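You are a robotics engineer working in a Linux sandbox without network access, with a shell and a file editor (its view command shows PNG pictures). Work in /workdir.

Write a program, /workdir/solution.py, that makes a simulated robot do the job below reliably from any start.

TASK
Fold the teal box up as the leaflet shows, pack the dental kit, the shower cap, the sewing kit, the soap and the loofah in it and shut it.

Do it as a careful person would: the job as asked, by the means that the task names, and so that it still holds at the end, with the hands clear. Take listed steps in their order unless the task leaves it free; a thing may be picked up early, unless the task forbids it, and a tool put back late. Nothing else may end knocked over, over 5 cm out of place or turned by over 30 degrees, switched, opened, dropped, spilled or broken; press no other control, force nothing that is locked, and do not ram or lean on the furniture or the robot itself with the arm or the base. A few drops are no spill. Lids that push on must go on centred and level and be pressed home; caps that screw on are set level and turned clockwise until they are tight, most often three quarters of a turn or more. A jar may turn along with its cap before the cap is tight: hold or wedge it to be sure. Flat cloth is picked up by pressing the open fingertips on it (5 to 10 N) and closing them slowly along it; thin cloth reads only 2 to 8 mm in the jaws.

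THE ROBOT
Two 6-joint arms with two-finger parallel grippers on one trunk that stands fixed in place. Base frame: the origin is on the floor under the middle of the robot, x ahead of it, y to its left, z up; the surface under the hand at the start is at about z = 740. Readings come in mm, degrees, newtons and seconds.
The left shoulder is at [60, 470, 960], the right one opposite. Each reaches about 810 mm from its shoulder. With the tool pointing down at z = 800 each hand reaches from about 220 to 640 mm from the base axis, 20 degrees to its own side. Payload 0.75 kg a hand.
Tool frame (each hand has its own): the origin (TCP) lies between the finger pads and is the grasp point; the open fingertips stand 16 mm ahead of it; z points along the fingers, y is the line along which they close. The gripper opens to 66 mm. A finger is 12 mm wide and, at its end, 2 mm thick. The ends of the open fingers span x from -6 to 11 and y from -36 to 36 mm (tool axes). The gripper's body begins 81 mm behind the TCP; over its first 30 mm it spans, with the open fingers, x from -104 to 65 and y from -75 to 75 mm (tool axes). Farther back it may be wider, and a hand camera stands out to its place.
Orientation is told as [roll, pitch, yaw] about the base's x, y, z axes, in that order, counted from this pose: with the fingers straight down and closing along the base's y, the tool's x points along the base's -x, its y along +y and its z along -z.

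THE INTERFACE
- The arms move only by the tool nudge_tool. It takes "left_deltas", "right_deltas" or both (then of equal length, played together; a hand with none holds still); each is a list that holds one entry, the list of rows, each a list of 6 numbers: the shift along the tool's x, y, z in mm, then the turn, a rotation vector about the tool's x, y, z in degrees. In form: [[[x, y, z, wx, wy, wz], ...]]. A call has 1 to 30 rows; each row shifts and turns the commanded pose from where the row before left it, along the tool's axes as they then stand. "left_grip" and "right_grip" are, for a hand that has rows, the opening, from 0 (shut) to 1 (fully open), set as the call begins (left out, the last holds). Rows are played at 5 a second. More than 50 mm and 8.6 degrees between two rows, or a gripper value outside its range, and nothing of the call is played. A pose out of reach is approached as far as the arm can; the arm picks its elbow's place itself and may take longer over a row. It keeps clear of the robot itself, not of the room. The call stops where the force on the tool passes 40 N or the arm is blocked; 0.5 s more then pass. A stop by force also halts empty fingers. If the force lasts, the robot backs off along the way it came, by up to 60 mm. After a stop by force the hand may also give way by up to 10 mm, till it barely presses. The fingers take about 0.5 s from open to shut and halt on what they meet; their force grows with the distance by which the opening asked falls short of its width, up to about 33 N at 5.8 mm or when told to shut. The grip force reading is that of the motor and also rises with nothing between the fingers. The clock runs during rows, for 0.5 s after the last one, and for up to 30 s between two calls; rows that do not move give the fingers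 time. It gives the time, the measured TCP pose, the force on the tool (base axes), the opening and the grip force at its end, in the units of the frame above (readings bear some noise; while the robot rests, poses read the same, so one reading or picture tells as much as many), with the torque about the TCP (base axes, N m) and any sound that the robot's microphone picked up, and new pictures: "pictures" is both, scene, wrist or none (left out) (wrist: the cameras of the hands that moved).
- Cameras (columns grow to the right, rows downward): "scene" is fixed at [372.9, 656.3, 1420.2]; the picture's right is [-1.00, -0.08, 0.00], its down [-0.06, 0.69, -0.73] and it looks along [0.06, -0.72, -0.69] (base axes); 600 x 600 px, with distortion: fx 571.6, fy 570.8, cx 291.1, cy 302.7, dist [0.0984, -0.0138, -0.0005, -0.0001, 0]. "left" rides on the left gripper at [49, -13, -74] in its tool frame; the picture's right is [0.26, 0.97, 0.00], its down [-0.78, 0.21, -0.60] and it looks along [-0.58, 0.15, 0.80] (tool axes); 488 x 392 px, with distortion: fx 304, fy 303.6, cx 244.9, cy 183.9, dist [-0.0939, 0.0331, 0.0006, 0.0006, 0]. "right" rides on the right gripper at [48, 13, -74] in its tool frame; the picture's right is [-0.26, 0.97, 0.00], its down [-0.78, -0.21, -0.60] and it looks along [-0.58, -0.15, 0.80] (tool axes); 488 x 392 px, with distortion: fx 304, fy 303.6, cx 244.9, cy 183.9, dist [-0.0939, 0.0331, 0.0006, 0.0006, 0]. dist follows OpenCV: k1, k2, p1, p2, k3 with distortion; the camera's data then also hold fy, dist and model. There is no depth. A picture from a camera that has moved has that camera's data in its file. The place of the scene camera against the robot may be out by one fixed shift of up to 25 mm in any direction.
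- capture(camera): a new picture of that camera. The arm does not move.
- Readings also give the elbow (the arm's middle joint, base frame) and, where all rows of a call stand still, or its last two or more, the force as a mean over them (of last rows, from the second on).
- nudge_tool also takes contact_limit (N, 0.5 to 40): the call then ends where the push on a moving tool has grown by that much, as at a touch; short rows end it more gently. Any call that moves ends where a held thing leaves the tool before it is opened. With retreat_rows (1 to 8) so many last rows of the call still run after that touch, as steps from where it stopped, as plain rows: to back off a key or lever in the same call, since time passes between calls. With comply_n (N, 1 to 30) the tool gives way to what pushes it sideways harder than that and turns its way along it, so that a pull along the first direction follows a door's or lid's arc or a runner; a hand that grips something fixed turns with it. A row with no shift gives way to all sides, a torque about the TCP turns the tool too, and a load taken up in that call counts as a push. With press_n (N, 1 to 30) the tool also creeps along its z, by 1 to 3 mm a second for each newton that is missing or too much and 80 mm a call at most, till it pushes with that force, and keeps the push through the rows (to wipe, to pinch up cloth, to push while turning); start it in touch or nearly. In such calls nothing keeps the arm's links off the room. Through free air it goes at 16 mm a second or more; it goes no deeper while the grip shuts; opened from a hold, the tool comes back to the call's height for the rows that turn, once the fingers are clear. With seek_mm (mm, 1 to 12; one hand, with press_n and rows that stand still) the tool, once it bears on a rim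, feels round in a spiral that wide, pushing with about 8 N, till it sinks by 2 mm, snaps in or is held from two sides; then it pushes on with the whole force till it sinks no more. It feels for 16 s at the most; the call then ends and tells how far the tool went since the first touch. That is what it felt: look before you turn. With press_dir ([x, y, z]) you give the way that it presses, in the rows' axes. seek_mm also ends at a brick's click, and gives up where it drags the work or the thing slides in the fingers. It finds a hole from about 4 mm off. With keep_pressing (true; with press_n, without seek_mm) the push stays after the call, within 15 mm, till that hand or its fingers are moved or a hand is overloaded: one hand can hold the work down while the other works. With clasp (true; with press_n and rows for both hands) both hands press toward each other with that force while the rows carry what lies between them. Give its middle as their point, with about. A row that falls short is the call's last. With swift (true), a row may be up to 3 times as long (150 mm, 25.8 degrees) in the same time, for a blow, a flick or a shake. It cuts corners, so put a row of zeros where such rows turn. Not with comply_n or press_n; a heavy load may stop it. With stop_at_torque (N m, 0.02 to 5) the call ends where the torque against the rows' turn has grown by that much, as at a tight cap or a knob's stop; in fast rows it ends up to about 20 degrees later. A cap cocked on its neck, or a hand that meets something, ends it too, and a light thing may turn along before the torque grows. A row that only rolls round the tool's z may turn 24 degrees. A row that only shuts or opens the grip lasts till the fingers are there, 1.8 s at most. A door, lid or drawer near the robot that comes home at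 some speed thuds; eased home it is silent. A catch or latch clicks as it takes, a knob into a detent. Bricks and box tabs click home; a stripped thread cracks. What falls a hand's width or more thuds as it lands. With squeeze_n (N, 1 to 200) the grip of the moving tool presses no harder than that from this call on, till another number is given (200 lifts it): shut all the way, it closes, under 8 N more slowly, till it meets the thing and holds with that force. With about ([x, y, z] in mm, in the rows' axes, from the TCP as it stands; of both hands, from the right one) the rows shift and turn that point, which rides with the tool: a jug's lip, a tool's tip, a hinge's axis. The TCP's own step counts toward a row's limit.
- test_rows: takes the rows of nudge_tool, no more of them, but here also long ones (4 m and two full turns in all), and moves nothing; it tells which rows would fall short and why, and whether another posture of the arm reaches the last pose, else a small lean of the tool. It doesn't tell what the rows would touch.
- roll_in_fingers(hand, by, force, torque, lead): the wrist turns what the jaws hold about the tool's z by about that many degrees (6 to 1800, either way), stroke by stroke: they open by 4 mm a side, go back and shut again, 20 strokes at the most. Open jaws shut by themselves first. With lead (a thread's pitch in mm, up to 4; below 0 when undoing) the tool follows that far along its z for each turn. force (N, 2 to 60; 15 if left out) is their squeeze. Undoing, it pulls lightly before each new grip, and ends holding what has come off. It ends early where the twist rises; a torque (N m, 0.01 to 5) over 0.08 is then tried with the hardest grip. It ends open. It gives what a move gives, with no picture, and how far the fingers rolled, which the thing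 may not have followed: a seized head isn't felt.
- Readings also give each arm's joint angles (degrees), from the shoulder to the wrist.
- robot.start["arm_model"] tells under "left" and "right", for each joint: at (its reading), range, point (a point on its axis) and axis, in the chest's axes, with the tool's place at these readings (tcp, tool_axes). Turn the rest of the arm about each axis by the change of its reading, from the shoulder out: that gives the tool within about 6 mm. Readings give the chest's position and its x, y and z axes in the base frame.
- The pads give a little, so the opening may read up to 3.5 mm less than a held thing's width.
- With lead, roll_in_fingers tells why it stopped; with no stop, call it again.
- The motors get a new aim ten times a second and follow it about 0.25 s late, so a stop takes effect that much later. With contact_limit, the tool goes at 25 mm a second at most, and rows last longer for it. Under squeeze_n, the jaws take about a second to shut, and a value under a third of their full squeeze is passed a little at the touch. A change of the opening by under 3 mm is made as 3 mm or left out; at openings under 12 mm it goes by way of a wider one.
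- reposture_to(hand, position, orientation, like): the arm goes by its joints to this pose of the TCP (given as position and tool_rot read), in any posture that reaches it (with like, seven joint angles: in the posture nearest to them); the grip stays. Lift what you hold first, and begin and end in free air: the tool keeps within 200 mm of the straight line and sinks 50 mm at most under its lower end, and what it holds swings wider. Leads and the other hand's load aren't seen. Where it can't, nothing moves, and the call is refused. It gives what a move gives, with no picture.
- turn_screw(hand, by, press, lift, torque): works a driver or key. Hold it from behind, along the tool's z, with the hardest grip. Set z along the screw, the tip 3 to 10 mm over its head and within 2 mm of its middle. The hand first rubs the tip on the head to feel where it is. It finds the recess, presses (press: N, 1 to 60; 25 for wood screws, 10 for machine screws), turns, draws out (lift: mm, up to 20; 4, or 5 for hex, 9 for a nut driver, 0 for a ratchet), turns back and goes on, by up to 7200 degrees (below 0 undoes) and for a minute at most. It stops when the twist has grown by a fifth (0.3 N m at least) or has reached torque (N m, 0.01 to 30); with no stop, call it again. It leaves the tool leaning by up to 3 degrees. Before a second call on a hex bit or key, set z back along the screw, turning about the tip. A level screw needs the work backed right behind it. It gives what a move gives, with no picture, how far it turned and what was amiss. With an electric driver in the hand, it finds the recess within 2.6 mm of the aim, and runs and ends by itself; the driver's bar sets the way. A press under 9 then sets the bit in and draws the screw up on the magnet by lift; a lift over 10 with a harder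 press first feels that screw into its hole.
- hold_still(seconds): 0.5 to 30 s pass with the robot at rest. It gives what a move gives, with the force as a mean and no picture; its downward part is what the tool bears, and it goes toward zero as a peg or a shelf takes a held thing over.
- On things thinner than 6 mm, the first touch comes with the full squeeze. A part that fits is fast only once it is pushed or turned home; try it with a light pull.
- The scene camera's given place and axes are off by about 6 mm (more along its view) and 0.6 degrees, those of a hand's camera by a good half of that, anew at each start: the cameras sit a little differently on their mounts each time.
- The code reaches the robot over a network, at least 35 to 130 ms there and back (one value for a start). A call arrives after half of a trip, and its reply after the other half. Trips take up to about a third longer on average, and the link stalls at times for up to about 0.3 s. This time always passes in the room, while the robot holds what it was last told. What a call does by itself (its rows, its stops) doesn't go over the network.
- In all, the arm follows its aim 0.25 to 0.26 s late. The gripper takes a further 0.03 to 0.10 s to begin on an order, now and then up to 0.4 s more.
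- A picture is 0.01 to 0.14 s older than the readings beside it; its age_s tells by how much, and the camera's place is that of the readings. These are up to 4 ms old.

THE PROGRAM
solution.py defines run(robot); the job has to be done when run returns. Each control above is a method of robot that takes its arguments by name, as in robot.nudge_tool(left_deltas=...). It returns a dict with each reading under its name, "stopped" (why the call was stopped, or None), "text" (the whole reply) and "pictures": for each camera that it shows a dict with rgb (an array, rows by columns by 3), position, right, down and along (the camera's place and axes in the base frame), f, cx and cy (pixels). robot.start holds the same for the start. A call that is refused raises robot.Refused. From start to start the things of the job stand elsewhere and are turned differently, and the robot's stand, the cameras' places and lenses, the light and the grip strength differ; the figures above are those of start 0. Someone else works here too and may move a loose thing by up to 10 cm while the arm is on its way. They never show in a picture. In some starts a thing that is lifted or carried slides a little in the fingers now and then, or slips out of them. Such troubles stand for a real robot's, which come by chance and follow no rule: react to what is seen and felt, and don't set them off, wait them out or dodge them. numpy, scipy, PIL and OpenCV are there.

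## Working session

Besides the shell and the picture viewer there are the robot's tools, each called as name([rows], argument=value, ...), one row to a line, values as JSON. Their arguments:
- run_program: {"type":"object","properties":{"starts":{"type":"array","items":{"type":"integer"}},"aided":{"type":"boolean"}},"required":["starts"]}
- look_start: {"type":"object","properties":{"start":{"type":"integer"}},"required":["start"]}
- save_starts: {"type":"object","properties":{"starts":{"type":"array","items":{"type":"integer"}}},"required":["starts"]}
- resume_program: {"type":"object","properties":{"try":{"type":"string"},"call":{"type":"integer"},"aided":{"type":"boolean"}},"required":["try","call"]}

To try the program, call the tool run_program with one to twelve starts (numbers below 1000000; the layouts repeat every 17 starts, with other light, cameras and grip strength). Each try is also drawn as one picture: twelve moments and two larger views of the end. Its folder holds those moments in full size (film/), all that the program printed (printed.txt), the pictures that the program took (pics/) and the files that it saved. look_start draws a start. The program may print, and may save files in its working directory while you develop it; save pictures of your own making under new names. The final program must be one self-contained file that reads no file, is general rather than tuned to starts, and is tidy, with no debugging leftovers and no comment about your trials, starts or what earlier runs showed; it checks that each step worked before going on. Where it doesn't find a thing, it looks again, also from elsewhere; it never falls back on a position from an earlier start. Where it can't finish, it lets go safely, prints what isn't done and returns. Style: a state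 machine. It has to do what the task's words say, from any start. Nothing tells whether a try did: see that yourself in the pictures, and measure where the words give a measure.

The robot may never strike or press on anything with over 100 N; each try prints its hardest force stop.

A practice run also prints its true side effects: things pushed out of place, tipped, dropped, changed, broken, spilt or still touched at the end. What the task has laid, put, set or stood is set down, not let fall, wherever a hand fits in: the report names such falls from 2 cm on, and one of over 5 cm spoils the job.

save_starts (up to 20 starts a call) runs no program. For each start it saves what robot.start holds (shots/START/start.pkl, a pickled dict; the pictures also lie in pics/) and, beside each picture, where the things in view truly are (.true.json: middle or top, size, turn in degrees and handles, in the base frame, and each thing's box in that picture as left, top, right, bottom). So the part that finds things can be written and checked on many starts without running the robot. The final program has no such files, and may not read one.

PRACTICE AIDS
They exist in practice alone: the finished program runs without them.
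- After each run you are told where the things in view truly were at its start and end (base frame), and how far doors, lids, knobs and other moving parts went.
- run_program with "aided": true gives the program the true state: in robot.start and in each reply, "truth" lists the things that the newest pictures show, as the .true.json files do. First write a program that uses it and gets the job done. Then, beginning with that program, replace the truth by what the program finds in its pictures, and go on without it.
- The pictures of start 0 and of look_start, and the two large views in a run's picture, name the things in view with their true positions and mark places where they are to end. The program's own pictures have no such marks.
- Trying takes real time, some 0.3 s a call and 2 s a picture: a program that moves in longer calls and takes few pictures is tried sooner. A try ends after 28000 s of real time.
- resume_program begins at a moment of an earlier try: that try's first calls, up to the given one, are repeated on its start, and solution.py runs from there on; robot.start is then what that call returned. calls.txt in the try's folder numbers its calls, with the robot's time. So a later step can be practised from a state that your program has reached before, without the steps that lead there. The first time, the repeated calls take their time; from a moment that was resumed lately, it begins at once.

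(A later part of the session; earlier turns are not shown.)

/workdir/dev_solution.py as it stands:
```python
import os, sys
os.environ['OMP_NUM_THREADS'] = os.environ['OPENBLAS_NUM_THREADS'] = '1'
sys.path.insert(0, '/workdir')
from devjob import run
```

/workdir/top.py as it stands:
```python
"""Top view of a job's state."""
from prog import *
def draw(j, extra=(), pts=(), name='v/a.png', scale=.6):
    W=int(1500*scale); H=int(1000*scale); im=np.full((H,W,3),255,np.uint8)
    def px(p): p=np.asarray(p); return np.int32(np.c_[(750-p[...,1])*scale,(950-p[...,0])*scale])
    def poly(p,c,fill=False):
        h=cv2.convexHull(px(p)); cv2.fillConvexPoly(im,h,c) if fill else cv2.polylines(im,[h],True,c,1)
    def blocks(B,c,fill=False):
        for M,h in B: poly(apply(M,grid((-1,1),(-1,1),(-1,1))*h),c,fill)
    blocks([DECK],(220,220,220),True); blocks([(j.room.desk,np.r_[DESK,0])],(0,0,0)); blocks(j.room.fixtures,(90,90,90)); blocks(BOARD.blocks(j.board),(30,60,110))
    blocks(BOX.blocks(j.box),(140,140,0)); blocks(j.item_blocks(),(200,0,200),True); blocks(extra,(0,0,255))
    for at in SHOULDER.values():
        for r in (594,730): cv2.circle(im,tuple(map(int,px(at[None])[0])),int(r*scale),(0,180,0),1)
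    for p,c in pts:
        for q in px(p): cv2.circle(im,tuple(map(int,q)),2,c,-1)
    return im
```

run_program(starts=[51,52,53,54,56,57,59,63])

```text
start 51: the program ran to its end; ended at 1019 s after 604 calls; force stops 1, the hardest at 40 N; side effects: none; picture: runs/084_start51/film.png
truly, at the start (base frame, mm): teal box middle [330.0, 3.0, 741.0], turned -4.0 degrees; dental kit middle [268.0, -315.0, 758.0], turned 85.0 degrees; teal box inside top [330.0, 4.0, 743.0], turned -4.0 degrees; shower cap middle [346.0, -369.0, 758.0], turned 85.0 degrees; sewing kit middle [353.0, -274.0, 756.0], turned 85.0 degrees; soap middle [433.0, -376.0, 757.0], turned 85.0 degrees; loofah middle [441.0, -281.0, 759.0], turned 85.0 degrees; teal box front wall middle [322.0, -109.0, 741.0], turned to -0.0 degrees (shut 90.0, open 0.0); teal box wall top middle [320.0, -138.0, 741.0], turned to -0.0 degrees (shut 90.0, open 0.0); teal box left side middle [203.0, 12.0, 741.0], turned to 0.0 degrees (shut 90.0, open 0.0); teal box inner wall middle [318.0, -166.0, 741.0], turned to -0.0 degrees (shut 90.0, open 0.0); teal box back wall middle [338.0, 115.0, 741.0], turned to -0.0 degrees (shut 90.0, open 0.0); teal box right front ear middle [449.0, -119.0, 741.0], turned to -0.0 degrees (shut 90.0, open 0.0); teal box right side middle [457.0, -6.0, 741.0], turned to 0.0 degrees (shut 90.0, open 0.0); teal box left back ear middle [212.0, 123.0, 741.0], turned to 0.0 degrees (shut 90.0, open 0.0); teal box right back ear middle [465.0, 105.0, 741.0], turned to 0.0 degrees (shut 90.0, open 0.0)
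truly, at the end (base frame, mm): sundries board middle [359.0, -322.0, 744.0], turned 85.0 degrees; teal box right back ear middle [288.0, -121.0, 767.0], turned to 89.5 degrees (shut 90.0, open 0.0); teal box back wall middle [359.0, -104.0, 767.0], turned to 87.6 degrees (shut 90.0, open 0.0)
truly, parts that move: teal box front wall turns from 90 (shut) to 0 (open) degrees: -0 at the start, -0 to 90.5 on the way, 89.5 at the end; teal box wall top turns from 90 (shut) to 0 (open) degrees: -0 at the start, -0 to 122.5 on the way, 95 at the end; teal box left side turns from 90 (shut) to 0 (open) degrees: 0 at the start, 0 to 160.8 on the way, 90.1 at the end; teal box inner wall turns from 90 (shut) to 0 (open) degrees: -0 at the start, -0 to 108.9 on the way, 84.2 at the end; teal box back wall turns from 90 (shut) to 0 (open) degrees: -0 at the start, -0.7 to 90.7 on the way, 87.6 at the end; teal box right front ear turns from 90 (shut) to 0 (open) degrees: -0 at the start, -76.9 to 160.6 on the way, 89.6 at the end; teal box right side turns from 90 (shut) to 0 (open) degrees: 0 at the start, 0 to 160.6 on the way, 90.1 at the end; teal box left back ear turns from 90 (shut) to 0 (open) degrees: 0 at the start, -77.7 to 162 on the way, 89.4 at the end
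The box is folded, packed and shut.

start 52: the program ran to its end; ended at 1156 s after 661 calls; force stops 1, the hardest at 58 N; side effects: none; picture: runs/084_start52/film.png
truly, at the start (base frame, mm): teal box middle [349.0, 67.0, 741.0], turned -27.0 degrees; teal box inside top [350.0, 69.0, 743.0], turned -27.0 degrees; shower cap middle [350.0, -382.0, 758.0], turned 158.0 degrees; sewing kit middle [261.0, -346.0, 756.0], turned 158.0 degrees; soap middle [383.0, -300.0, 757.0], turned 158.0 degrees; loofah middle [293.0, -265.0, 759.0], turned 158.0 degrees; teal box front wall middle [299.0, -33.0, 741.0], turned to -0.0 degrees (shut 90.0, open 0.0); teal box wall top middle [286.0, -59.0, 741.0], turned to -0.0 degrees (shut 90.0, open 0.0); teal box inner wall middle [273.0, -85.0, 741.0], turned to -0.0 degrees (shut 90.0, open 0.0); teal box left front ear middle [185.0, 23.0, 741.0], turned to -0.0 degrees (shut 90.0, open 0.0); teal box right front ear middle [412.0, -90.0, 741.0], turned to -0.0 degrees (shut 90.0, open 0.0); teal box left side middle [235.0, 124.0, 741.0], turned to 0.0 degrees (shut 90.0, open 0.0); teal box right side middle [463.0, 10.0, 741.0], turned to 0.0 degrees (shut 90.0, open 0.0); sundries board middle [309.0, -355.0, 744.0], turned 158.0 degrees; teal box back wall middle [400.0, 167.0, 741.0], turned to -0.0 degrees (shut 90.0, open 0.0); teal box left back ear middle [286.0, 224.0, 741.0], turned to 0.0 degrees (shut 90.0, open 0.0)
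truly, at the end (base frame, mm): sundries board middle [309.0, -355.0, 744.0], turned 158.0 degrees; teal box back wall middle [401.0, 146.0, 767.0], turned to 87.6 degrees (shut 90.0, open 0.0); teal box left lid wing middle [286.0, 93.0, 772.0], turned to 97.1 degrees (shut 90.0, open 0.0)
truly, parts that move: teal box front wall turns from 90 (shut) to 0 (open) degrees: -0 at the start, -2 to 90.6 on the way, 89.5 at the end; teal box wall top turns from 90 (shut) to 0 (open) degrees: -0 at the start, -0.2 to 123.5 on the way, 94.9 at the end; teal box inner wall turns from 90 (shut) to 0 (open) degrees: -0 at the start, -0 to 108.2 on the way, 84.3 at the end; teal box left front ear turns from 90 (shut) to 0 (open) degrees: -0 at the start, -78.9 to 160.9 on the way, 89.6 at the end; teal box right front ear turns from 90 (shut) to 0 (open) degrees: -0 at the start, -76.6 to 158.7 on the way, 89.6 at the end; teal box left side turns from 90 (shut) to 0 (open) degrees: 0 at the start, 0 to 161.8 on the way, 90 at the end; teal box right side turns from 90 (shut) to 0 (open) degrees: 0 at the start, 0 to 160.5 on the way, 89.8 at the end; teal box back wall turns from 90 (shut) to 0 (open) degrees: -0 at the start, -1.1 to 91.4 on the way, 87.6 at the end
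Trouble: not found: dental kit, shower cap, sewing kit, soap
The box is folded, packed and shut.

start 53: the program ran to its end; ended at 1382 s after 854 calls; force stops 13, the hardest at 48 N; side effects: none; picture: runs/084_start53/film.png
truly, at the start (base frame, mm): teal box middle [274.0, 194.0, 741.0], turned 43.0 degrees; dental kit middle [569.0, 12.0, 758.0], turned -25.0 degrees; teal box inside top [273.0, 196.0, 743.0], turned 43.0 degrees; shower cap middle [490.0, -42.0, 758.0], turned -25.0 degrees; sewing kit middle [577.0, -83.0, 756.0], turned -25.0 degrees; soap middle [453.0, -122.0, 757.0], turned -25.0 degrees; loofah middle [540.0, -162.0, 759.0], turned -25.0 degrees; teal box front wall middle [350.0, 112.0, 741.0], turned to -0.0 degrees (shut 90.0, open 0.0); teal box wall top middle [370.0, 90.0, 741.0], turned to -0.0 degrees (shut 90.0, open 0.0); teal box inner wall middle [389.0, 70.0, 741.0], turned to -0.0 degrees (shut 90.0, open 0.0); teal box left front ear middle [257.0, 25.0, 741.0], turned to -0.0 degrees (shut 90.0, open 0.0); teal box right front ear middle [444.0, 198.0, 741.0], turned to -0.0 degrees (shut 90.0, open 0.0); teal box left side middle [181.0, 108.0, 741.0], turned to 0.0 degrees (shut 90.0, open 0.0); teal box right side middle [368.0, 280.0, 741.0], turned to 0.0 degrees (shut 90.0, open 0.0); teal box back wall middle [198.0, 277.0, 741.0], turned to -0.0 degrees (shut 90.0, open 0.0); sundries board middle [530.0, -71.0, 744.0], turned -25.0 degrees
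truly, at the end (base frame, mm): teal box middle [332.0, 56.0, 742.0], turned -10.0 degrees; welcome box leaflet middle [549.0, 446.0, 873.0], turned -56.0 degrees; teal box back wall middle [346.0, 143.0, 767.0], turned to 87.6 degrees (shut 90.0, open 0.0)
truly, parts that move: teal box front wall turns from 90 (shut) to 0 (open) degrees: -0 at the start, -2.9 to 90.5 on the way, 89.5 at the end; teal box wall top turns from 90 (shut) to 0 (open) degrees: -0 at the start, -0.3 to 126.9 on the way, 95 at the end; teal box inner wall turns from 90 (shut) to 0 (open) degrees: -0 at the start, -0 to 109.7 on the way, 84.1 at the end; teal box left front ear turns from 90 (shut) to 0 (open) degrees: -0 at the start, -78.5 to 159.6 on the way, 89.6 at the end; teal box right front ear turns from 90 (shut) to 0 (open) degrees: -0 at the start, -77 to 159.2 on the way, 89.6 at the end; teal box left side turns from 90 (shut) to 0 (open) degrees: 0 at the start, 0 to 161 on the way, 91.5 at the end; teal box right side turns from 90 (shut) to 0 (open) degrees: 0 at the start, 0 to 160.8 on the way, 91.5 at the end; teal box back wall turns from 90 (shut) to 0 (open) degrees: -0 at the start, -0.7 to 91.4 on the way, 87.6 at the end
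Trouble: the box has moved
Trouble: stopped in row 4 (left hand): the held thing left the tool; the commanded pose is now the measured one
The box is folded, packed and shut.

start 54: the program ran to its end; ended at 1338 s after 889 calls; force stops 8, the hardest at 56 N; side effects: none; picture: runs/084_start54/film.png
truly, at the start (base frame, mm): teal box middle [317.0, 129.0, 741.0], turned 52.0 degrees; dental kit middle [612.0, -200.0, 758.0], turned -136.0 degrees; teal box inside top [316.0, 130.0, 743.0], turned 52.0 degrees; shower cap middle [589.0, -108.0, 758.0], turned -136.0 degrees; sewing kit middle [520.0, -175.0, 756.0], turned -136.0 degrees; soap middle [527.0, -45.0, 757.0], turned -136.0 degrees; loofah middle [459.0, -112.0, 759.0], turned -136.0 degrees; teal box front wall middle [406.0, 60.0, 741.0], turned to -0.0 degrees (shut 90.0, open 0.0); teal box wall top middle [429.0, 42.0, 741.0], turned to -0.0 degrees (shut 90.0, open 0.0); teal box left side middle [239.0, 28.0, 741.0], turned to 0.0 degrees (shut 90.0, open 0.0); teal box inner wall middle [451.0, 25.0, 741.0], turned to -0.0 degrees (shut 90.0, open 0.0); teal box left front ear middle [328.0, -41.0, 741.0], turned to -0.0 degrees (shut 90.0, open 0.0); teal box right side middle [395.0, 229.0, 741.0], turned to 0.0 degrees (shut 90.0, open 0.0); teal box back wall middle [228.0, 198.0, 741.0], turned to -0.0 degrees (shut 90.0, open 0.0); teal box right front ear middle [484.0, 160.0, 741.0], turned to -0.0 degrees (shut 90.0, open 0.0); sundries board middle [547.0, -134.0, 744.0], turned -136.0 degrees
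truly, at the end (base frame, mm): teal box middle [313.0, 27.0, 741.0], turned -15.0 degrees; dental kit middle [329.0, 87.0, 753.0], turned 164.0 degrees; teal box inside top [313.0, 28.0, 743.0], turned -15.0 degrees; shower cap middle [359.0, 23.0, 753.0], turned 164.0 degrees; sewing kit middle [268.0, -4.0, 751.0], turned 165.0 degrees; soap middle [276.0, 50.0, 752.0], turned 164.0 degrees; loofah middle [340.0, -27.0, 754.0], turned 163.0 degrees; teal box wall top middle [291.0, -54.0, 792.0], turned to 94.4 degrees (shut 90.0, open 0.0); teal box front wall middle [290.0, -57.0, 767.0], turned to 89.5 degrees (shut 90.0, open 0.0); teal box inner wall middle [292.0, -50.0, 767.0], turned to 84.8 degrees (shut 90.0, open 0.0); teal box left lid wing middle [280.0, 266.0, 761.0], turned to 97.5 degrees (shut 90.0, open 0.0); teal box lid flap middle [397.0, 336.0, 747.0], turned to 16.0 degrees (shut 90.0, open 0.0); teal box lid middle [370.0, 238.0, 742.0], turned to -1.0 degrees (shut 90.0, open 0.0); teal box right side middle [410.0, 0.0, 767.0], turned to 90.4 degrees (shut 90.0, open 0.0); teal box left side middle [215.0, 53.0, 767.0], turned to 90.0 degrees (shut 90.0, open 0.0); teal box right lid wing middle [462.0, 217.0, 761.0], turned to 97.4 degrees (shut 90.0, open 0.0)
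truly, parts that move: teal box front wall turns from 90 (shut) to 0 (open) degrees: -0 at the start, -2.4 to 90.6 on the way, 89.5 at the end; teal box wall top turns from 90 (shut) to 0 (open) degrees: -0 at the start, -0.3 to 129 on the way, 94.4 at the end; teal box left side turns from 90 (shut) to 0 (open) degrees: 0 at the start, 0 to 161.6 on the way, 90 at the end; teal box inner wall turns from 90 (shut) to 0 (open) degrees: -0 at the start, -0 to 104 on the way, 84.8 at the end; teal box left front ear turns from 90 (shut) to 0 (open) degrees: -0 at the start, -78.9 to 159.9 on the way, 89.6 at the end; teal box right side turns from 90 (shut) to 0 (open) degrees: 0 at the start, 0 to 161.2 on the way, 90.4 at the end; teal box back wall turns from 90 (shut) to 0 (open) degrees: -0 at the start, -1.1 to 89 on the way, 0.8 at the end; teal box right front ear turns from 90 (shut) to 0 (open) degrees: -0 at the start, -78.4 to 158.6 on the way, 89.6 at the end
shut: the box has slipped from under the fingers
shut: the box has slipped from under the fingers
shut: stopped in row 6 (left hand): the force on the tool passed its limit at 46 N (the readings are from after the stop); the commanded pose is now the measured one
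shut: stopped in row 6 (left hand): the force on the tool passed its limit at 52 N (the readings are from after the stop); the commanded pose is now the measured one
shut: stopped in row 6 (left hand): the force on the tool passed its limit at 56 N (the readings are from after the stop); the commanded pose is now the measured one
shut: stopped in row 6 (left hand): the force on the tool passed its limit at 54 N (the readings are from after the stop); the commanded pose is now the measured one
shut: stopped in row 6 (left hand): the force on the tool passed its limit at 47 N (the readings are from after the stop); the commanded pose is now the measured one
shut: stopped in row 6 (left hand): the force on the tool passed its limit at 46 N (the readings are from after the stop); the commanded pose is now the measured one
Trouble: the fold shut keeps failing
Not done: shut

start 56: the program ran to its end; ended at 1115 s after 676 calls; force stops 1, the hardest at 43 N; side effects: none; picture: runs/084_start56/film.png
truly, at the start (base frame, mm): teal box middle [270.0, 149.0, 741.0], turned 43.0 degrees; dental kit middle [604.0, -156.0, 758.0], turned -137.0 degrees; teal box inside top [268.0, 150.0, 743.0], turned 43.0 degrees; shower cap middle [584.0, -64.0, 758.0], turned -137.0 degrees; sewing kit middle [513.0, -129.0, 756.0], turned -137.0 degrees; soap middle [524.0, 1.0, 757.0], turned -137.0 degrees; loofah middle [453.0, -64.0, 759.0], turned -137.0 degrees; teal box front wall middle [345.0, 66.0, 741.0], turned to -0.0 degrees (shut 90.0, open 0.0); teal box wall top middle [365.0, 45.0, 741.0], turned to -0.0 degrees (shut 90.0, open 0.0); teal box left side middle [176.0, 63.0, 741.0], turned to -0.0 degrees (shut 90.0, open 0.0); teal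 box left front ear middle [252.0, -20.0, 741.0], turned to -0.0 degrees (shut 90.0, open 0.0); teal box inner wall middle [384.0, 24.0, 741.0], turned to -0.0 degrees (shut 90.0, open 0.0); teal box back wall middle [194.0, 232.0, 741.0], turned to -0.0 degrees (shut 90.0, open 0.0); teal box right side middle [363.0, 235.0, 741.0], turned to 0.0 degrees (shut 90.0, open 0.0); teal box right front ear middle [439.0, 152.0, 741.0], turned to -0.0 degrees (shut 90.0, open 0.0); sundries board middle [542.0, -89.0, 744.0], turned -137.0 degrees
truly, at the end (base frame, mm): teal box middle [344.0, 101.0, 742.0], turned -44.0 degrees; welcome box leaflet middle [546.0, 454.0, 873.0], turned -40.0 degrees; teal box back wall middle [406.0, 164.0, 767.0], turned to 87.6 degrees (shut 90.0, open 0.0); teal box left lid wing middle [280.0, 170.0, 771.0], turned to 96.7 degrees (shut 90.0, open 0.0); teal box left side middle [272.0, 172.0, 767.0], turned to 90.0 degrees (shut 90.0, open 0.0); teal box lid middle [349.0, 106.0, 791.0], turned to 93.7 degrees (shut 90.0, open 0.0)
truly, parts that move: teal box front wall turns from 90 (shut) to 0 (open) degrees: -0 at the start, -0 to 90.6 on the way, 89.5 at the end; teal box wall top turns from 90 (shut) to 0 (open) degrees: -0 at the start, -0 to 121.5 on the way, 94.9 at the end; teal box left side turns from 90 (shut) to 0 (open) degrees: -0 at the start, -0 to 160.6 on the way, 90 at the end; teal box left front ear turns from 90 (shut) to 0 (open) degrees: -0 at the start, -77.2 to 161.1 on the way, 89.6 at the end; teal box inner wall turns from 90 (shut) to 0 (open) degrees: -0 at the start, -0 to 109 on the way, 84.2 at the end; teal box back wall turns from 90 (shut) to 0 (open) degrees: -0 at the start, -0.2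 to 91.4 on the way, 87.6 at the end; teal box right side turns from 90 (shut) to 0 (open) degrees: 0 at the start, 0 to 161.6 on the way, 89.8 at the end; teal box right front ear turns from 90 (shut) to 0 (open) degrees: -0 at the start, -78.9 to 159.4 on the way, 89.6 at the end
right_back_ear: out of reach
The box is folded, packed and shut.

start 57: the program ran to its end; ended at 892 s after 552 calls; force stops 1, the hardest at 40 N; side effects: none; picture: runs/084_start57/film.png
truly, at the start (base frame, mm): teal box middle [290.0, 231.0, 741.0], turned 44.0 degrees; dental kit middle [444.0, -114.0, 758.0], turned 142.0 degrees; teal box inside top [288.0, 232.0, 743.0], turned 44.0 degrees; shower cap middle [532.0, -80.0, 758.0], turned 142.0 degrees; sewing kit middle [457.0, -20.0, 756.0], turned 142.0 degrees; soap middle [587.0, -11.0, 757.0], turned 142.0 degrees; loofah middle [511.0, 49.0, 759.0], turned 142.0 degrees; teal box right side middle [381.0, 319.0, 741.0], turned to 0.0 degrees (shut 90.0, open 0.0); teal box left front ear middle [277.0, 62.0, 741.0], turned to -0.0 degrees (shut 90.0, open 0.0); teal box right front ear middle [459.0, 239.0, 741.0], turned to -0.0 degrees (shut 90.0, open 0.0); sundries board middle [501.0, -42.0, 744.0], turned 142.0 degrees; teal box front wall middle [368.0, 150.0, 741.0], turned to -0.0 degrees (shut 90.0, open 0.0); teal box right back ear middle [303.0, 399.0, 741.0], turned to 0.0 degrees (shut 90.0, open 0.0); teal box back wall middle [211.0, 311.0, 741.0], turned to -0.0 degrees (shut 90.0, open 0.0); teal box wall top middle [388.0, 130.0, 741.0], turned to -0.0 degrees (shut 90.0, open 0.0); teal box inner wall middle [408.0, 109.0, 741.0], turned to -0.0 degrees (shut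 90.0, open 0.0)
truly, at the end (base frame, mm): teal box middle [292.0, 100.0, 741.0], turned -84.0 degrees; dental kit middle [359.0, 108.0, 753.0], turned -84.0 degrees; teal box inside top [294.0, 100.0, 743.0], turned -84.0 degrees; shower cap middle [540.0, -72.0, 758.0], turned 138.0 degrees; sewing kit middle [469.0, -8.0, 756.0], turned 138.0 degrees; soap middle [599.0, -7.0, 757.0], turned 138.0 degrees; loofah middle [528.0, 57.0, 759.0], turned 138.0 degrees; teal box right side middle [303.0, -1.0, 767.0], turned to 89.9 degrees (shut 90.0, open 0.0); teal box right front ear middle [217.0, 19.0, 767.0], turned to 89.6 degrees (shut 90.0, open 0.0); teal box wall top middle [209.0, 91.0, 793.0], turned to 89.9 degrees (shut 90.0, open 0.0); teal box right lid wing middle [493.0, 26.0, 830.0], turned to 96.9 degrees (shut 90.0, open 0.0); teal box inner wall middle [213.0, 91.0, 767.0], turned to 89.3 degrees (shut 90.0, open 0.0); teal box front wall middle [206.0, 91.0, 767.0], turned to 89.4 degrees (shut 90.0, open 0.0); teal box lid flap middle [559.0, 129.0, 874.0], turned to 60.1 degrees (shut 90.0, open 0.0); teal box right back ear middle [384.0, 36.0, 767.0], turned to 86.5 degrees (shut 90.0, open 0.0); teal box lid middle [490.0, 121.0, 811.0], turned to -1.3 degrees (shut 90.0, open 0.0)
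truly, parts that move: teal box right side turns from 90 (shut) to 0 (open) degrees: 0 at the start, 0 to 161.1 on the way, 89.9 at the end; teal box left front ear turns from 90 (shut) to 0 (open) degrees: -0 at the start, -40.3 to 163.2 on the way, 89.6 at the end; teal box right front ear turns from 90 (shut) to 0 (open) degrees: -0 at the start, -77.9 to 156.9 on the way, 89.6 at the end; teal box front wall turns from 90 (shut) to 0 (open) degrees: -0 at the start, -0 to 90.5 on the way, 89.4 at the end; teal box right back ear turns from 90 (shut) to 0 (open) degrees: 0 at the start, -77.8 to 154 on the way, 86.5 at the end; teal box back wall turns from 90 (shut) to 0 (open) degrees: -0 at the start, -1.8 to 90.7 on the way, 32.4 at the end; teal box wall top turns from 90 (shut) to 0 (open) degrees: -0 at the start, -0 to 119.5 on the way, 89.9 at the end; teal box inner wall turns from 90 (shut) to 0 (open) degrees: -0 at the start, -0 to 109.2 on the way, 89.3 at the end
Trouble: the loofah is not to be seen
Not done: shower cap, sewing kit, soap, loofah, shut

start 59: the program ran to its end; ended at 1264 s after 737 calls; force stops 1, the hardest at 41 N; side effects: none; picture: runs/084_start59/film.png
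truly, at the start (base frame, mm): teal box middle [287.0, 174.0, 741.0], turned 38.0 degrees; dental kit middle [604.0, -9.0, 758.0], turned -54.0 degrees; teal box inside top [286.0, 175.0, 743.0], turned 38.0 degrees; shower cap middle [510.0, -18.0, 758.0], turned -54.0 degrees; sewing kit middle [566.0, -96.0, 756.0], turned -54.0 degrees; soap middle [438.0, -70.0, 757.0], turned -54.0 degrees; loofah middle [495.0, -148.0, 759.0], turned -54.0 degrees; teal box front wall middle [356.0, 85.0, 741.0], turned to -0.0 degrees (shut 90.0, open 0.0); teal box wall top middle [374.0, 63.0, 741.0], turned to -0.0 degrees (shut 90.0, open 0.0); teal box right side middle [387.0, 252.0, 741.0], turned to 0.0 degrees (shut 90.0, open 0.0); teal box inner wall middle [391.0, 40.0, 741.0], turned to -0.0 degrees (shut 90.0, open 0.0); teal box right front ear middle [456.0, 164.0, 741.0], turned to -0.0 degrees (shut 90.0, open 0.0); teal box left side middle [187.0, 95.0, 741.0], turned to 0.0 degrees (shut 90.0, open 0.0); teal box back wall middle [217.0, 262.0, 741.0], turned to -0.0 degrees (shut 90.0, open 0.0); teal box left front ear middle [256.0, 7.0, 741.0], turned to -0.0 degrees (shut 90.0, open 0.0); teal box right back ear middle [317.0, 340.0, 741.0], turned to 0.0 degrees (shut 90.0, open 0.0)
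truly, at the end (base frame, mm): welcome box leaflet middle [591.0, 422.0, 873.0], turned -46.0 degrees; teal box back wall middle [403.0, 169.0, 767.0], turned to 87.6 degrees (shut 90.0, open 0.0); teal box left lid wing middle [277.0, 175.0, 772.0], turned to 96.5 degrees (shut 90.0, open 0.0); teal box left side middle [269.0, 176.0, 767.0], turned to 90.4 degrees (shut 90.0, open 0.0); teal box lid middle [347.0, 111.0, 791.0], turned to 93.2 degrees (shut 90.0, open 0.0)
truly, parts that move: teal box front wall turns from 90 (shut) to 0 (open) degrees: -0 at the start, -0.9 to 90.5 on the way, 89.5 at the end; teal box wall top turns from 90 (shut) to 0 (open) degrees: -0 at the start, -0.4 to 127.6 on the way, 95 at the end; teal box right side turns from 90 (shut) to 0 (open) degrees: 0 at the start, 0 to 161 on the way, 89.8 at the end; teal box inner wall turns from 90 (shut) to 0 (open) degrees: -0 at the start, -0 to 109 on the way, 84.2 at the end; teal box right front ear turns from 90 (shut) to 0 (open) degrees: -0 at the start, -77.5 to 161.3 on the way, 89.6 at the end; teal box left side turns from 90 (shut) to 0 (open) degrees: 0 at the start, 0 to 160.8 on the way, 90.4 at the end; teal box back wall turns from 90 (shut) to 0 (open) degrees: -0 at the start, -1 to 88.3 on the way, 87.6 at the end; teal box left front ear turns from 90 (shut) to 0 (open) degrees: -0 at the start, -77.7 to 161.8 on the way, 89.6 at the end
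right_wing: the finger has missed the edge
Trouble: the dental kit is not between the jaws
The box is folded, packed and shut.

start 63: the program ran to its end; ended at 768 s after 493 calls; force stops 1, the hardest at 45 N; side effects: sundries board was pushed out of place; picture: runs/084_start63/film.png
truly, at the start (base frame, mm): teal box middle [296.0, 210.0, 741.0], turned 80.0 degrees; dental kit middle [514.0, -6.0, 758.0], turned 133.0 degrees; teal box inside top [294.0, 211.0, 743.0], turned 80.0 degrees; shower cap middle [607.0, 15.0, 758.0], turned 133.0 degrees; sewing kit middle [541.0, 85.0, 756.0], turned 133.0 degrees; soap middle [671.0, 75.0, 757.0], turned 133.0 degrees; loofah middle [606.0, 145.0, 759.0], turned 133.0 degrees; teal box left front ear middle [384.0, 66.0, 741.0], turned to -0.0 degrees (shut 90.0, open 0.0); teal box left side middle [274.0, 85.0, 741.0], turned to 0.0 degrees (shut 90.0, open 0.0); teal box right side middle [318.0, 336.0, 741.0], turned to 0.0 degrees (shut 90.0, open 0.0); teal box front wall middle [406.0, 191.0, 741.0], turned to -0.0 degrees (shut 90.0, open 0.0); teal box right front ear middle [429.0, 316.0, 741.0], turned to -0.0 degrees (shut 90.0, open 0.0); teal box wall top middle [435.0, 186.0, 741.0], turned to -0.0 degrees (shut 90.0, open 0.0); teal box inner wall middle [463.0, 181.0, 741.0], turned to -0.0 degrees (shut 90.0, open 0.0); teal box back wall middle [185.0, 230.0, 741.0], turned to -0.0 degrees (shut 90.0, open 0.0); teal box left back ear middle [164.0, 105.0, 741.0], turned to 0.0 degrees (shut 90.0, open 0.0)
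truly, at the end (base frame, mm): teal box middle [367.0, 175.0, 741.0], turned 175.0 degrees; dental kit middle [571.0, -94.0, 758.0], turned 125.0 degrees; teal box inside top [367.0, 174.0, 743.0], turned 175.0 degrees; shower cap middle [666.0, -86.0, 758.0], turned 125.0 degrees; sewing kit middle [610.0, -8.0, 756.0], turned 125.0 degrees; soap middle [737.0, -35.0, 757.0], turned 125.0 degrees; loofah middle [682.0, 43.0, 759.0], turned 125.0 degrees; teal box inner wall middle [381.0, 326.0, 791.0], turned to 1.4 degrees (shut 90.0, open 0.0); teal box wall top middle [379.0, 308.0, 770.0], turned to 16.6 degrees (shut 90.0, open 0.0); teal box left back ear middle [433.0, 85.0, 768.0], turned to 88.7 degrees (shut 90.0, open 0.0); teal box right back ear middle [287.0, 99.0, 767.0], turned to 89.2 degrees (shut 90.0, open 0.0); teal box back wall middle [357.0, 63.0, 741.0], turned to -0.0 degrees (shut 90.0, open 0.0); teal box front wall middle [377.0, 284.0, 755.0], turned to 30.6 degrees (shut 90.0, open 0.0); teal box left side middle [469.0, 166.0, 767.0], turned to 88.8 degrees (shut 90.0, open 0.0); teal box right side middle [266.0, 184.0, 767.0], turned to 89.6 degrees (shut 90.0, open 0.0); teal box left front ear middle [447.0, 251.0, 768.0], turned to 90.8 degrees (shut 90.0, open 0.0)
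truly, parts that move: teal box left front ear turns from 90 (shut) to 0 (open) degrees: -0 at the start, -76.5 to 163.9 on the way, 90.8 at the end; teal box left side turns from 90 (shut) to 0 (open) degrees: 0 at the start, 0 to 160.5 on the way, 88.8 at the end; teal box right side turns from 90 (shut) to 0 (open) degrees: 0 at the start, 0 to 161.4 on the way, 89.6 at the end; teal box front wall turns from 90 (shut) to 0 (open) degrees: -0 at the start, -0 to 68.4 on the way, 30.6 at the end; teal box right front ear turns from 90 (shut) to 0 (open) degrees: -0 at the start, -78.9 to 162.5 on the way, 89.1 at the end; teal box wall top turns from 90 (shut) to 0 (open) degrees: -0 at the start, -0 to 37.5 on the way, 16.6 at the end; teal box inner wall turns from 90 (shut) to 0 (open) degrees: -0 at the start, -0 to 13.1 on the way, 1.4 at the end; teal box back wall turns from 90 (shut) to 0 (open) degrees: -0 at the start, -0.9 to 0.3 on the way, -0 at the end
Trouble: the fingers stand on something
front: the finger has missed the edge
front: the finger has missed the edge
front: the finger has missed the edge
front: the finger has missed the edge
Trouble: the fold front keeps failing
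Not done: front, inner, tabs, back, right_wing, left_wing, flap, dental kit, shower cap, sewing kit, soap, loofah, shut, putting the board back
```

```bash
cd /workdir; ls runs/084_start57/pics | tail -n 12 | tr '\n' ' '; tail -n 3 runs/084_start57/calls.txt | cut -c1-400; cat mont.py jl.py vi.py | head -60
```

```text
572_right.json 572_right.png 573_left.json 573_left.png 574_scene.json 574_scene.png 577_right.json 577_right.png 578_left.json 578_left.png 579_scene.json 579_scene.png 550 890.2 s nudge_tool
551 891.4 s nudge_tool
552 892.3 s nudge_tool
import sys
from PIL import Image, ImageDraw
def mont(files, out, cols=3, scale=1.0):
    ims=[Image.open(f).convert('RGB') for f in files]
    w=int(max(i.width for i in ims)*scale); h=int(max(i.height for i in ims)*scale)
    rows=(len(ims)+cols-1)//cols
    W=Image.new('RGB',(w*cols,h*rows))
    for k,(f,i) in enumerate(zip(files,ims)):
        i=i.resize((int(i.width*scale),int(i.height*scale)),Image.LANCZOS)
        ImageDraw.Draw(i).text((4,4),f.split('/')[-1],fill=(255,255,0))
        W.paste(i,((k%cols)*w,(k//cols)*h))
    W.save(out)
if __name__=='__main__':
    mont(sys.argv[3:], 'v/a.png', int(sys.argv[1]), float(sys.argv[2]))
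"""load a saved job for offline planning"""
from ov import *
import top
def job(d, c, before=True):
    j = Job.__new__(Job); j.__dict__.update(job_near(d, c, before)); j.items = {k: Item(ITEMS[k], s) for k, s in j.items.items()}; j.piling = False; j.choose(); return j
"""offline check of item tracking: every single hand picture in which an item is near the middle"""
import sys, glob, rec, devjob, ov
from tv import *
shown = {}; rng = np.random.default_rng(0)
for d in sys.argv[1:]:
    L = rec.load(d, False); J = ov.job_near(d, 0); S = J['sight']; T = {}; res = []; first = None
    for l in L:
        T.update({t['name']: t for t in l[3].get('truth') or []})
        if l[0] <= J['calls']: first = dict(T); continue
        if not l[3]['pictures'] or 'scene' in l[3]['pictures']: continue
        v = ov.views_at(L, l[0])[0]; P = S.pose(v)
        for n, shape in ITEMS.items():
            t = T[n]; st = shape.state(x=t['centre'][0], y=t['centre'][1], z=t['centre'][2] - shape.size[2] / 2, yaw=t['yaw'])
            st[:2] += np.median([J['items'][k][:2] - first[k]['centre'][:2] for k in ITEMS], 0)
            at = v.project(P, st[None, :3])[0]; far = norm(st[:3] - P[:3, 3])
            if abs(at - [244, 170]).max() > 150 or far > 450 or st[2] > 750 or (far > 220 and rng.random() < .6): continue
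            g = st + np.r_[rng.normal(size=2) * 3, 0, rng.normal() * 2, 0]
            s, _, pts = S.follow(shape, [v], g, 120, 90); s, _, pts = S.follow(shape, [v], s, 10, 90)
            if (pts < 14 and far < 220 or pts >= 14 and norm(s[:2] - st[:2]) > 9) and (n, int(far) // 8) not in shown: shown[n, int(far) // 8] = [draw(S, v, [(shape, s)]), draw(S, v, [(shape, st)], shape.paint)]; print(l[0], n, pts, v.camera)
            res.append((far < 220, pts >= 14, norm(s[:2] - st[:2]), abs((s[3] - st[3] + 45) % 90 - 45), abs(wrap(2 * (s[3] - st[3]))) > 90, l[0], n))
    for close in (1, 0):
        R = [r for r in res if r[0] == close]; ok = [r for r in R if r[1]]
        if ok: print(d, 'close' if close else 'far', len(R), 'seen', len(ok), 'err50/90', np.percentile([r[2] for r in ok], [50, 90]), 'yaw', np.percentile([r[3] for r in ok], [50, 90]), 'quad', sum(r[4] for r in ok), 'bad', [(r[5], r[6][:2], round(r[2]), round(r[3])) for r in ok if r[2] > 7 or r[3] > 6][:6])
if shown: tile(sum(list(shown.values())[-6:], []), 4, .75)
```

```bash
cd /workdir && P=runs/084_start57/pics; python3 mont.py 3 .8 $(ls $P/*.png | tail -n 12 | head -n 6)
```

```text
(no output)
```

View /workdir/v/a.png

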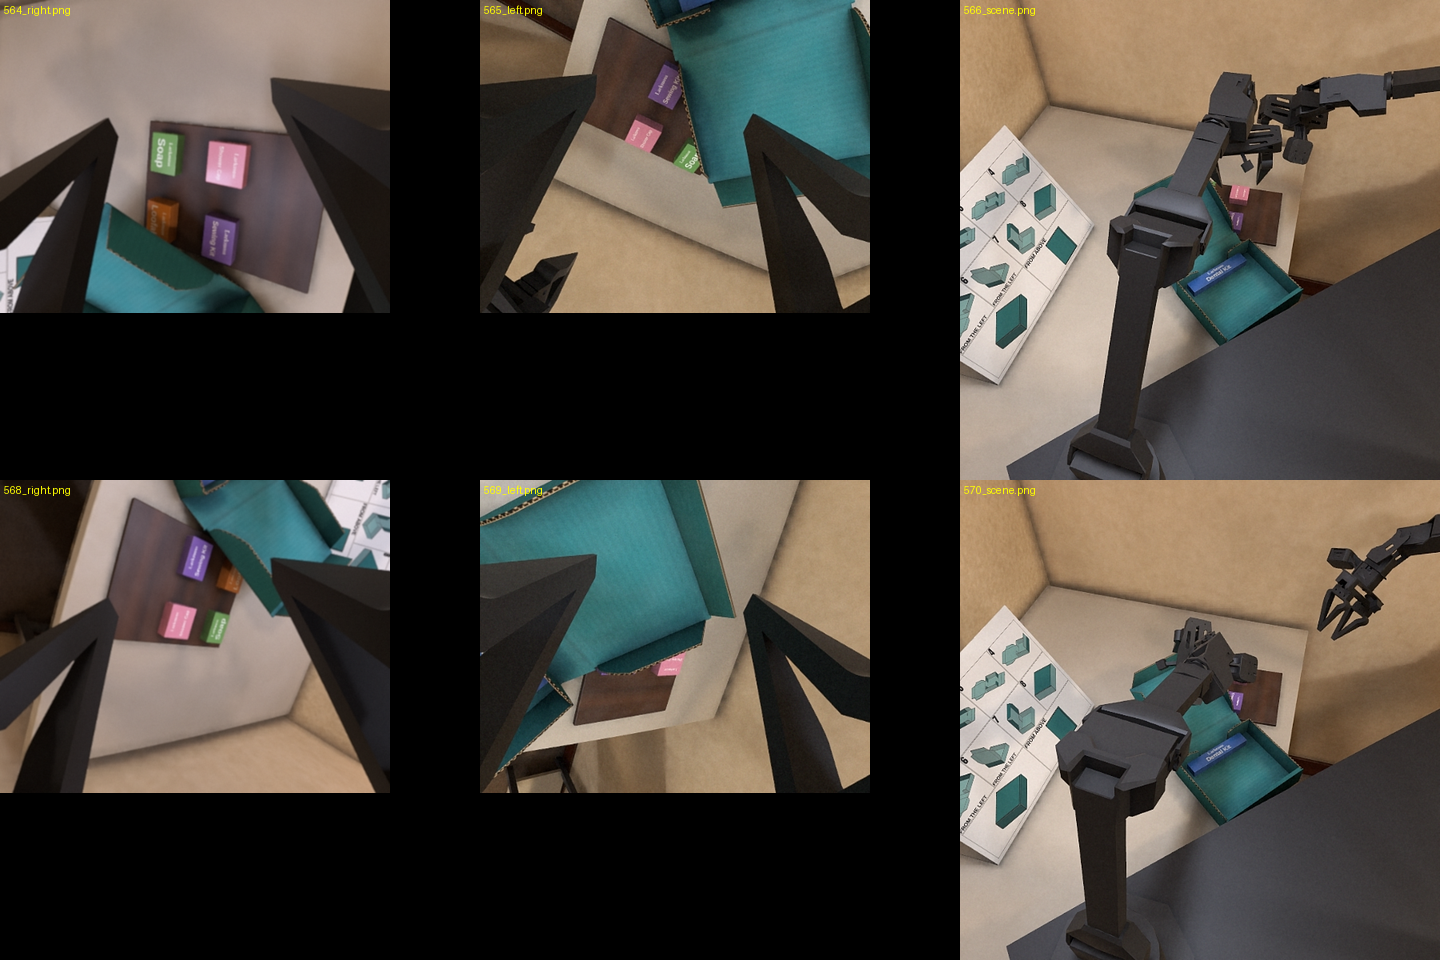

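```bash
cd /workdir && cp dev_solution.py solution.py; cp -r src src_084; cp prog.py good084.py; echo '{"troubles": 8, "folds": 3, "real": 3600}' > cfg.json
```

```text
(no output)
```

run_program(starts=[54,63,53,59], aided=true)

```text
start 54: the program ran to its end; ended at 1034 s after 650 calls; force stops 2, the hardest at 40 N; side effects: none; picture: runs/085_start54/film.png
truly, at the start (base frame, mm): teal box middle [317.0, 129.0, 741.0], turned 52.0 degrees; dental kit middle [612.0, -200.0, 758.0], turned -136.0 degrees; teal box inside top [316.0, 130.0, 743.0], turned 52.0 degrees; shower cap middle [589.0, -108.0, 758.0], turned -136.0 degrees; sewing kit middle [520.0, -175.0, 756.0], turned -136.0 degrees; soap middle [527.0, -45.0, 757.0], turned -136.0 degrees; loofah middle [459.0, -112.0, 759.0], turned -136.0 degrees; teal box front wall middle [406.0, 60.0, 741.0], turned to -0.0 degrees (shut 90.0, open 0.0); teal box wall top middle [429.0, 42.0, 741.0], turned to -0.0 degrees (shut 90.0, open 0.0); teal box left side middle [239.0, 28.0, 741.0], turned to 0.0 degrees (shut 90.0, open 0.0); teal box inner wall middle [451.0, 25.0, 741.0], turned to -0.0 degrees (shut 90.0, open 0.0); teal box left front ear middle [328.0, -41.0, 741.0], turned to -0.0 degrees (shut 90.0, open 0.0); teal box right side middle [395.0, 229.0, 741.0], turned to 0.0 degrees (shut 90.0, open 0.0); teal box back wall middle [228.0, 198.0, 741.0], turned to -0.0 degrees (shut 90.0, open 0.0); teal box right front ear middle [484.0, 160.0, 741.0], turned to -0.0 degrees (shut 90.0, open 0.0); sundries board middle [547.0, -134.0, 744.0], turned -136.0 degrees
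truly, at the end (base frame, mm): welcome box leaflet middle [608.0, 360.0, 873.0], turned -41.0 degrees; sundries board middle [547.0, -134.0, 744.0], turned -136.0 degrees; teal box back wall middle [351.0, 119.0, 767.0], turned to 87.6 degrees (shut 90.0, open 0.0)
truly, parts that move: teal box front wall turns from 90 (shut) to 0 (open) degrees: -0 at the start, -1.2 to 90.6 on the way, 89.5 at the end; teal box wall top turns from 90 (shut) to 0 (open) degrees: -0 at the start, -0.4 to 124.4 on the way, 95 at the end; teal box left side turns from 90 (shut) to 0 (open) degrees: 0 at the start, 0 to 158.8 on the way, 89.8 at the end; teal box inner wall turns from 90 (shut) to 0 (open) degrees: -0 at the start, -0 to 99.8 on the way, 84.2 at the end; teal box left front ear turns from 90 (shut) to 0 (open) degrees: -0 at the start, -71.2 to 156.7 on the way, 89.6 at the end; teal box right side turns from 90 (shut) to 0 (open) degrees: 0 at the start, 0 to 161.2 on the way, 89.8 at the end; teal box back wall turns from 90 (shut) to 0 (open) degrees: -0 at the start, -0.3 to 91.4 on the way, 87.6 at the end; teal box right front ear turns from 90 (shut) to 0 (open) degrees: -0 at the start, -78.2 to 156.2 on the way, 89.6 at the end

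start 63: the program ran to its end; ended at 569 s after 373 calls; force stops 1, the hardest at 43 N; side effects: sundries board was pushed out of place; picture: runs/085_start63/film.png
truly, at the start (base frame, mm): teal box middle [296.0, 210.0, 741.0], turned 80.0 degrees; dental kit middle [514.0, -6.0, 758.0], turned 133.0 degrees; teal box inside top [294.0, 211.0, 743.0], turned 80.0 degrees; shower cap middle [607.0, 15.0, 758.0], turned 133.0 degrees; sewing kit middle [541.0, 85.0, 756.0], turned 133.0 degrees; soap middle [671.0, 75.0, 757.0], turned 133.0 degrees; loofah middle [606.0, 145.0, 759.0], turned 133.0 degrees; teal box left front ear middle [384.0, 66.0, 741.0], turned to -0.0 degrees (shut 90.0, open 0.0); teal box left side middle [274.0, 85.0, 741.0], turned to 0.0 degrees (shut 90.0, open 0.0); teal box right side middle [318.0, 336.0, 741.0], turned to 0.0 degrees (shut 90.0, open 0.0); teal box front wall middle [406.0, 191.0, 741.0], turned to -0.0 degrees (shut 90.0, open 0.0); teal box right front ear middle [429.0, 316.0, 741.0], turned to -0.0 degrees (shut 90.0, open 0.0); teal box wall top middle [435.0, 186.0, 741.0], turned to -0.0 degrees (shut 90.0, open 0.0); teal box inner wall middle [463.0, 181.0, 741.0], turned to -0.0 degrees (shut 90.0, open 0.0); teal box back wall middle [185.0, 230.0, 741.0], turned to -0.0 degrees (shut 90.0, open 0.0); teal box left back ear middle [164.0, 105.0, 741.0], turned to 0.0 degrees (shut 90.0, open 0.0)
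truly, at the end (base frame, mm): teal box middle [385.0, 206.0, 742.0], turned 168.0 degrees; dental kit middle [585.0, -123.0, 758.0], turned 135.0 degrees; teal box inside top [384.0, 204.0, 743.0], turned 168.0 degrees; shower cap middle [677.0, -99.0, 758.0], turned 135.0 degrees; sewing kit middle [609.0, -31.0, 756.0], turned 135.0 degrees; soap middle [739.0, -36.0, 757.0], turned 135.0 degrees; loofah middle [671.0, 31.0, 759.0], turned 135.0 degrees; teal box left back ear middle [439.0, 109.0, 768.0], turned to 89.5 degrees (shut 90.0, open 0.0); teal box left side middle [484.0, 184.0, 767.0], turned to 88.6 degrees (shut 90.0, open 0.0); teal box back wall middle [361.0, 96.0, 742.0], turned to -0.0 degrees (shut 90.0, open 0.0); teal box right back ear middle [296.0, 140.0, 767.0], turned to 89.1 degrees (shut 90.0, open 0.0); teal box right front ear middle [332.0, 303.0, 767.0], turned to 89.8 degrees (shut 90.0, open 0.0); teal box left front ear middle [474.0, 271.0, 768.0], turned to 90.5 degrees (shut 90.0, open 0.0); teal box right side middle [286.0, 228.0, 767.0], turned to 90.3 degrees (shut 90.0, open 0.0); teal box inner wall middle [419.0, 365.0, 774.0], turned to 1.2 degrees (shut 90.0, open 0.0); teal box lid middle [338.0, -8.0, 741.0], turned to 0.0 degrees (shut 90.0, open 0.0)
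truly, parts that move: teal box left front ear turns from 90 (shut) to 0 (open) degrees: -0 at the start, -76.3 to 163.7 on the way, 90.5 at the end; teal box left side turns from 90 (shut) to 0 (open) degrees: 0 at the start, 0 to 160.4 on the way, 88.6 at the end; teal box right side turns from 90 (shut) to 0 (open) degrees: 0 at the start, 0 to 161.3 on the way, 90.3 at the end; teal box front wall turns from 90 (shut) to 0 (open) degrees: -0 at the start, -0 to 67.8 on the way, 18.7 at the end; teal box right front ear turns from 90 (shut) to 0 (open) degrees: -0 at the start, -78.7 to 161.5 on the way, 89.8 at the end; teal box wall top turns from 90 (shut) to 0 (open) degrees: -0 at the start, -0 to 26.3 on the way, 10.5 at the end; teal box inner wall turns from 90 (shut) to 0 (open) degrees: -0 at the start, -0 to 12.7 on the way, 1.2 at the end; teal box back wall turns from 90 (shut) to 0 (open) degrees: -0 at the start, -0.3 to 0.5 on the way, -0 at the end

start 53: the program ran to its end; ended at 1163 s after 717 calls; force stops 2, the hardest at 42 N; side effects: none; picture: runs/085_start53/film.png
truly, at the start (base frame, mm): teal box middle [274.0, 194.0, 741.0], turned 43.0 degrees; dental kit middle [569.0, 12.0, 758.0], turned -25.0 degrees; teal box inside top [273.0, 196.0, 743.0], turned 43.0 degrees; shower cap middle [490.0, -42.0, 758.0], turned -25.0 degrees; sewing kit middle [577.0, -83.0, 756.0], turned -25.0 degrees; soap middle [453.0, -122.0, 757.0], turned -25.0 degrees; loofah middle [540.0, -162.0, 759.0], turned -25.0 degrees; teal box front wall middle [350.0, 112.0, 741.0], turned to -0.0 degrees (shut 90.0, open 0.0); teal box wall top middle [370.0, 90.0, 741.0], turned to -0.0 degrees (shut 90.0, open 0.0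); teal box inner wall middle [389.0, 70.0, 741.0], turned to -0.0 degrees (shut 90.0, open 0.0); teal box left front ear middle [257.0, 25.0, 741.0], turned to -0.0 degrees (shut 90.0, open 0.0); teal box right front ear middle [444.0, 198.0, 741.0], turned to -0.0 degrees (shut 90.0, open 0.0); teal box left side middle [181.0, 108.0, 741.0], turned to 0.0 degrees (shut 90.0, open 0.0); teal box right side middle [368.0, 280.0, 741.0], turned to 0.0 degrees (shut 90.0, open 0.0); teal box back wall middle [198.0, 277.0, 741.0], turned to -0.0 degrees (shut 90.0, open 0.0); sundries board middle [530.0, -71.0, 744.0], turned -25.0 degrees
truly, at the end (base frame, mm): teal box middle [316.0, 53.0, 742.0], turned -4.0 degrees; welcome box leaflet middle [549.0, 446.0, 873.0], turned -56.0 degrees; teal box back wall middle [322.0, 141.0, 767.0], turned to 87.6 degrees (shut 90.0, open 0.0); teal box right back ear middle [394.0, 132.0, 767.0], turned to 89.5 degrees (shut 90.0, open 0.0)
truly, parts that move: teal box front wall turns from 90 (shut) to 0 (open) degrees: -0 at the start, -1.2 to 90.5 on the way, 89.5 at the end; teal box wall top turns from 90 (shut) to 0 (open) degrees: -0 at the start, -0.3 to 127.7 on the way, 94.9 at the end; teal box inner wall turns from 90 (shut) to 0 (open) degrees: -0 at the start, -0.5 to 109.3 on the way, 84.2 at the end; teal box left front ear turns from 90 (shut) to 0 (open) degrees: -0 at the start, -78.9 to 159.1 on the way, 89.6 at the end; teal box right front ear turns from 90 (shut) to 0 (open) degrees: -0 at the start, -75.9 to 159.7 on the way, 89.6 at the end; teal box left side turns from 90 (shut) to 0 (open) degrees: 0 at the start, 0 to 161.6 on the way, 89.8 at the end; teal box right side turns from 90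 (shut) to 0 (open) degrees: 0 at the start, 0 to 160.5 on the way, 89.8 at the end; teal box back wall turns from 90 (shut) to 0 (open) degrees: -0 at the start, -1.5 to 91.3 on the way, 87.6 at the end

start 59: the program ran to its end; ended at 1238 s after 730 calls; force stops 1, the hardest at 41 N; side effects: none; picture: runs/085_start59/film.png
truly, at the start (base frame, mm): teal box middle [287.0, 174.0, 741.0], turned 38.0 degrees; dental kit middle [604.0, -9.0, 758.0], turned -54.0 degrees; teal box inside top [286.0, 175.0, 743.0], turned 38.0 degrees; shower cap middle [510.0, -18.0, 758.0], turned -54.0 degrees; sewing kit middle [566.0, -96.0, 756.0], turned -54.0 degrees; soap middle [438.0, -70.0, 757.0], turned -54.0 degrees; loofah middle [495.0, -148.0, 759.0], turned -54.0 degrees; teal box front wall middle [356.0, 85.0, 741.0], turned to -0.0 degrees (shut 90.0, open 0.0); teal box wall top middle [374.0, 63.0, 741.0], turned to -0.0 degrees (shut 90.0, open 0.0); teal box right side middle [387.0, 252.0, 741.0], turned to 0.0 degrees (shut 90.0, open 0.0); teal box inner wall middle [391.0, 40.0, 741.0], turned to -0.0 degrees (shut 90.0, open 0.0); teal box right front ear middle [456.0, 164.0, 741.0], turned to -0.0 degrees (shut 90.0, open 0.0); teal box left side middle [187.0, 95.0, 741.0], turned to 0.0 degrees (shut 90.0, open 0.0); teal box back wall middle [217.0, 262.0, 741.0], turned to -0.0 degrees (shut 90.0, open 0.0); teal box left front ear middle [256.0, 7.0, 741.0], turned to -0.0 degrees (shut 90.0, open 0.0); teal box right back ear middle [317.0, 340.0, 741.0], turned to 0.0 degrees (shut 90.0, open 0.0)
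truly, at the end (base frame, mm): welcome box leaflet middle [591.0, 422.0, 873.0], turned -46.0 degrees; teal box back wall middle [398.0, 206.0, 767.0], turned to 87.5 degrees (shut 90.0, open 0.0); teal box left lid wing middle [273.0, 226.0, 774.0], turned to 96.6 degrees (shut 90.0, open 0.0); teal box left side middle [266.0, 229.0, 767.0], turned to 89.8 degrees (shut 90.0, open 0.0); teal box lid middle [336.0, 155.0, 793.0], turned to 91.8 degrees (shut 90.0, open 0.0); teal box lid flap middle [273.0, 103.0, 773.0], turned to 87.7 degrees (shut 90.0, open 0.0); teal box wall top middle [266.0, 97.0, 792.0], turned to 94.9 degrees (shut 90.0, open 0.0)
truly, parts that move: teal box front wall turns from 90 (shut) to 0 (open) degrees: -0 at the start, -1.9 to 90.5 on the way, 89.5 at the end; teal box wall top turns from 90 (shut) to 0 (open) degrees: -0 at the start, -0 to 134 on the way, 94.9 at the end; teal box right side turns from 90 (shut) to 0 (open) degrees: 0 at the start, 0 to 160.7 on the way, 90.1 at the end; teal box inner wall turns from 90 (shut) to 0 (open) degrees: -0 at the start, -0 to 109.1 on the way, 84.2 at the end; teal box right front ear turns from 90 (shut) to 0 (open) degrees: -0 at the start, -76.6 to 162.4 on the way, 89.6 at the end; teal box left side turns from 90 (shut) to 0 (open) degrees: 0 at the start, 0 to 160.5 on the way, 89.8 at the end; teal box back wall turns from 90 (shut) to 0 (open) degrees: -0 at the start, -0.6 to 90.7 on the way, 87.5 at the end; teal box left front ear turns from 90 (shut) to 0 (open) degrees: -0 at the start, -76.8 to 159.9 on the way, 89.6 at the end
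```

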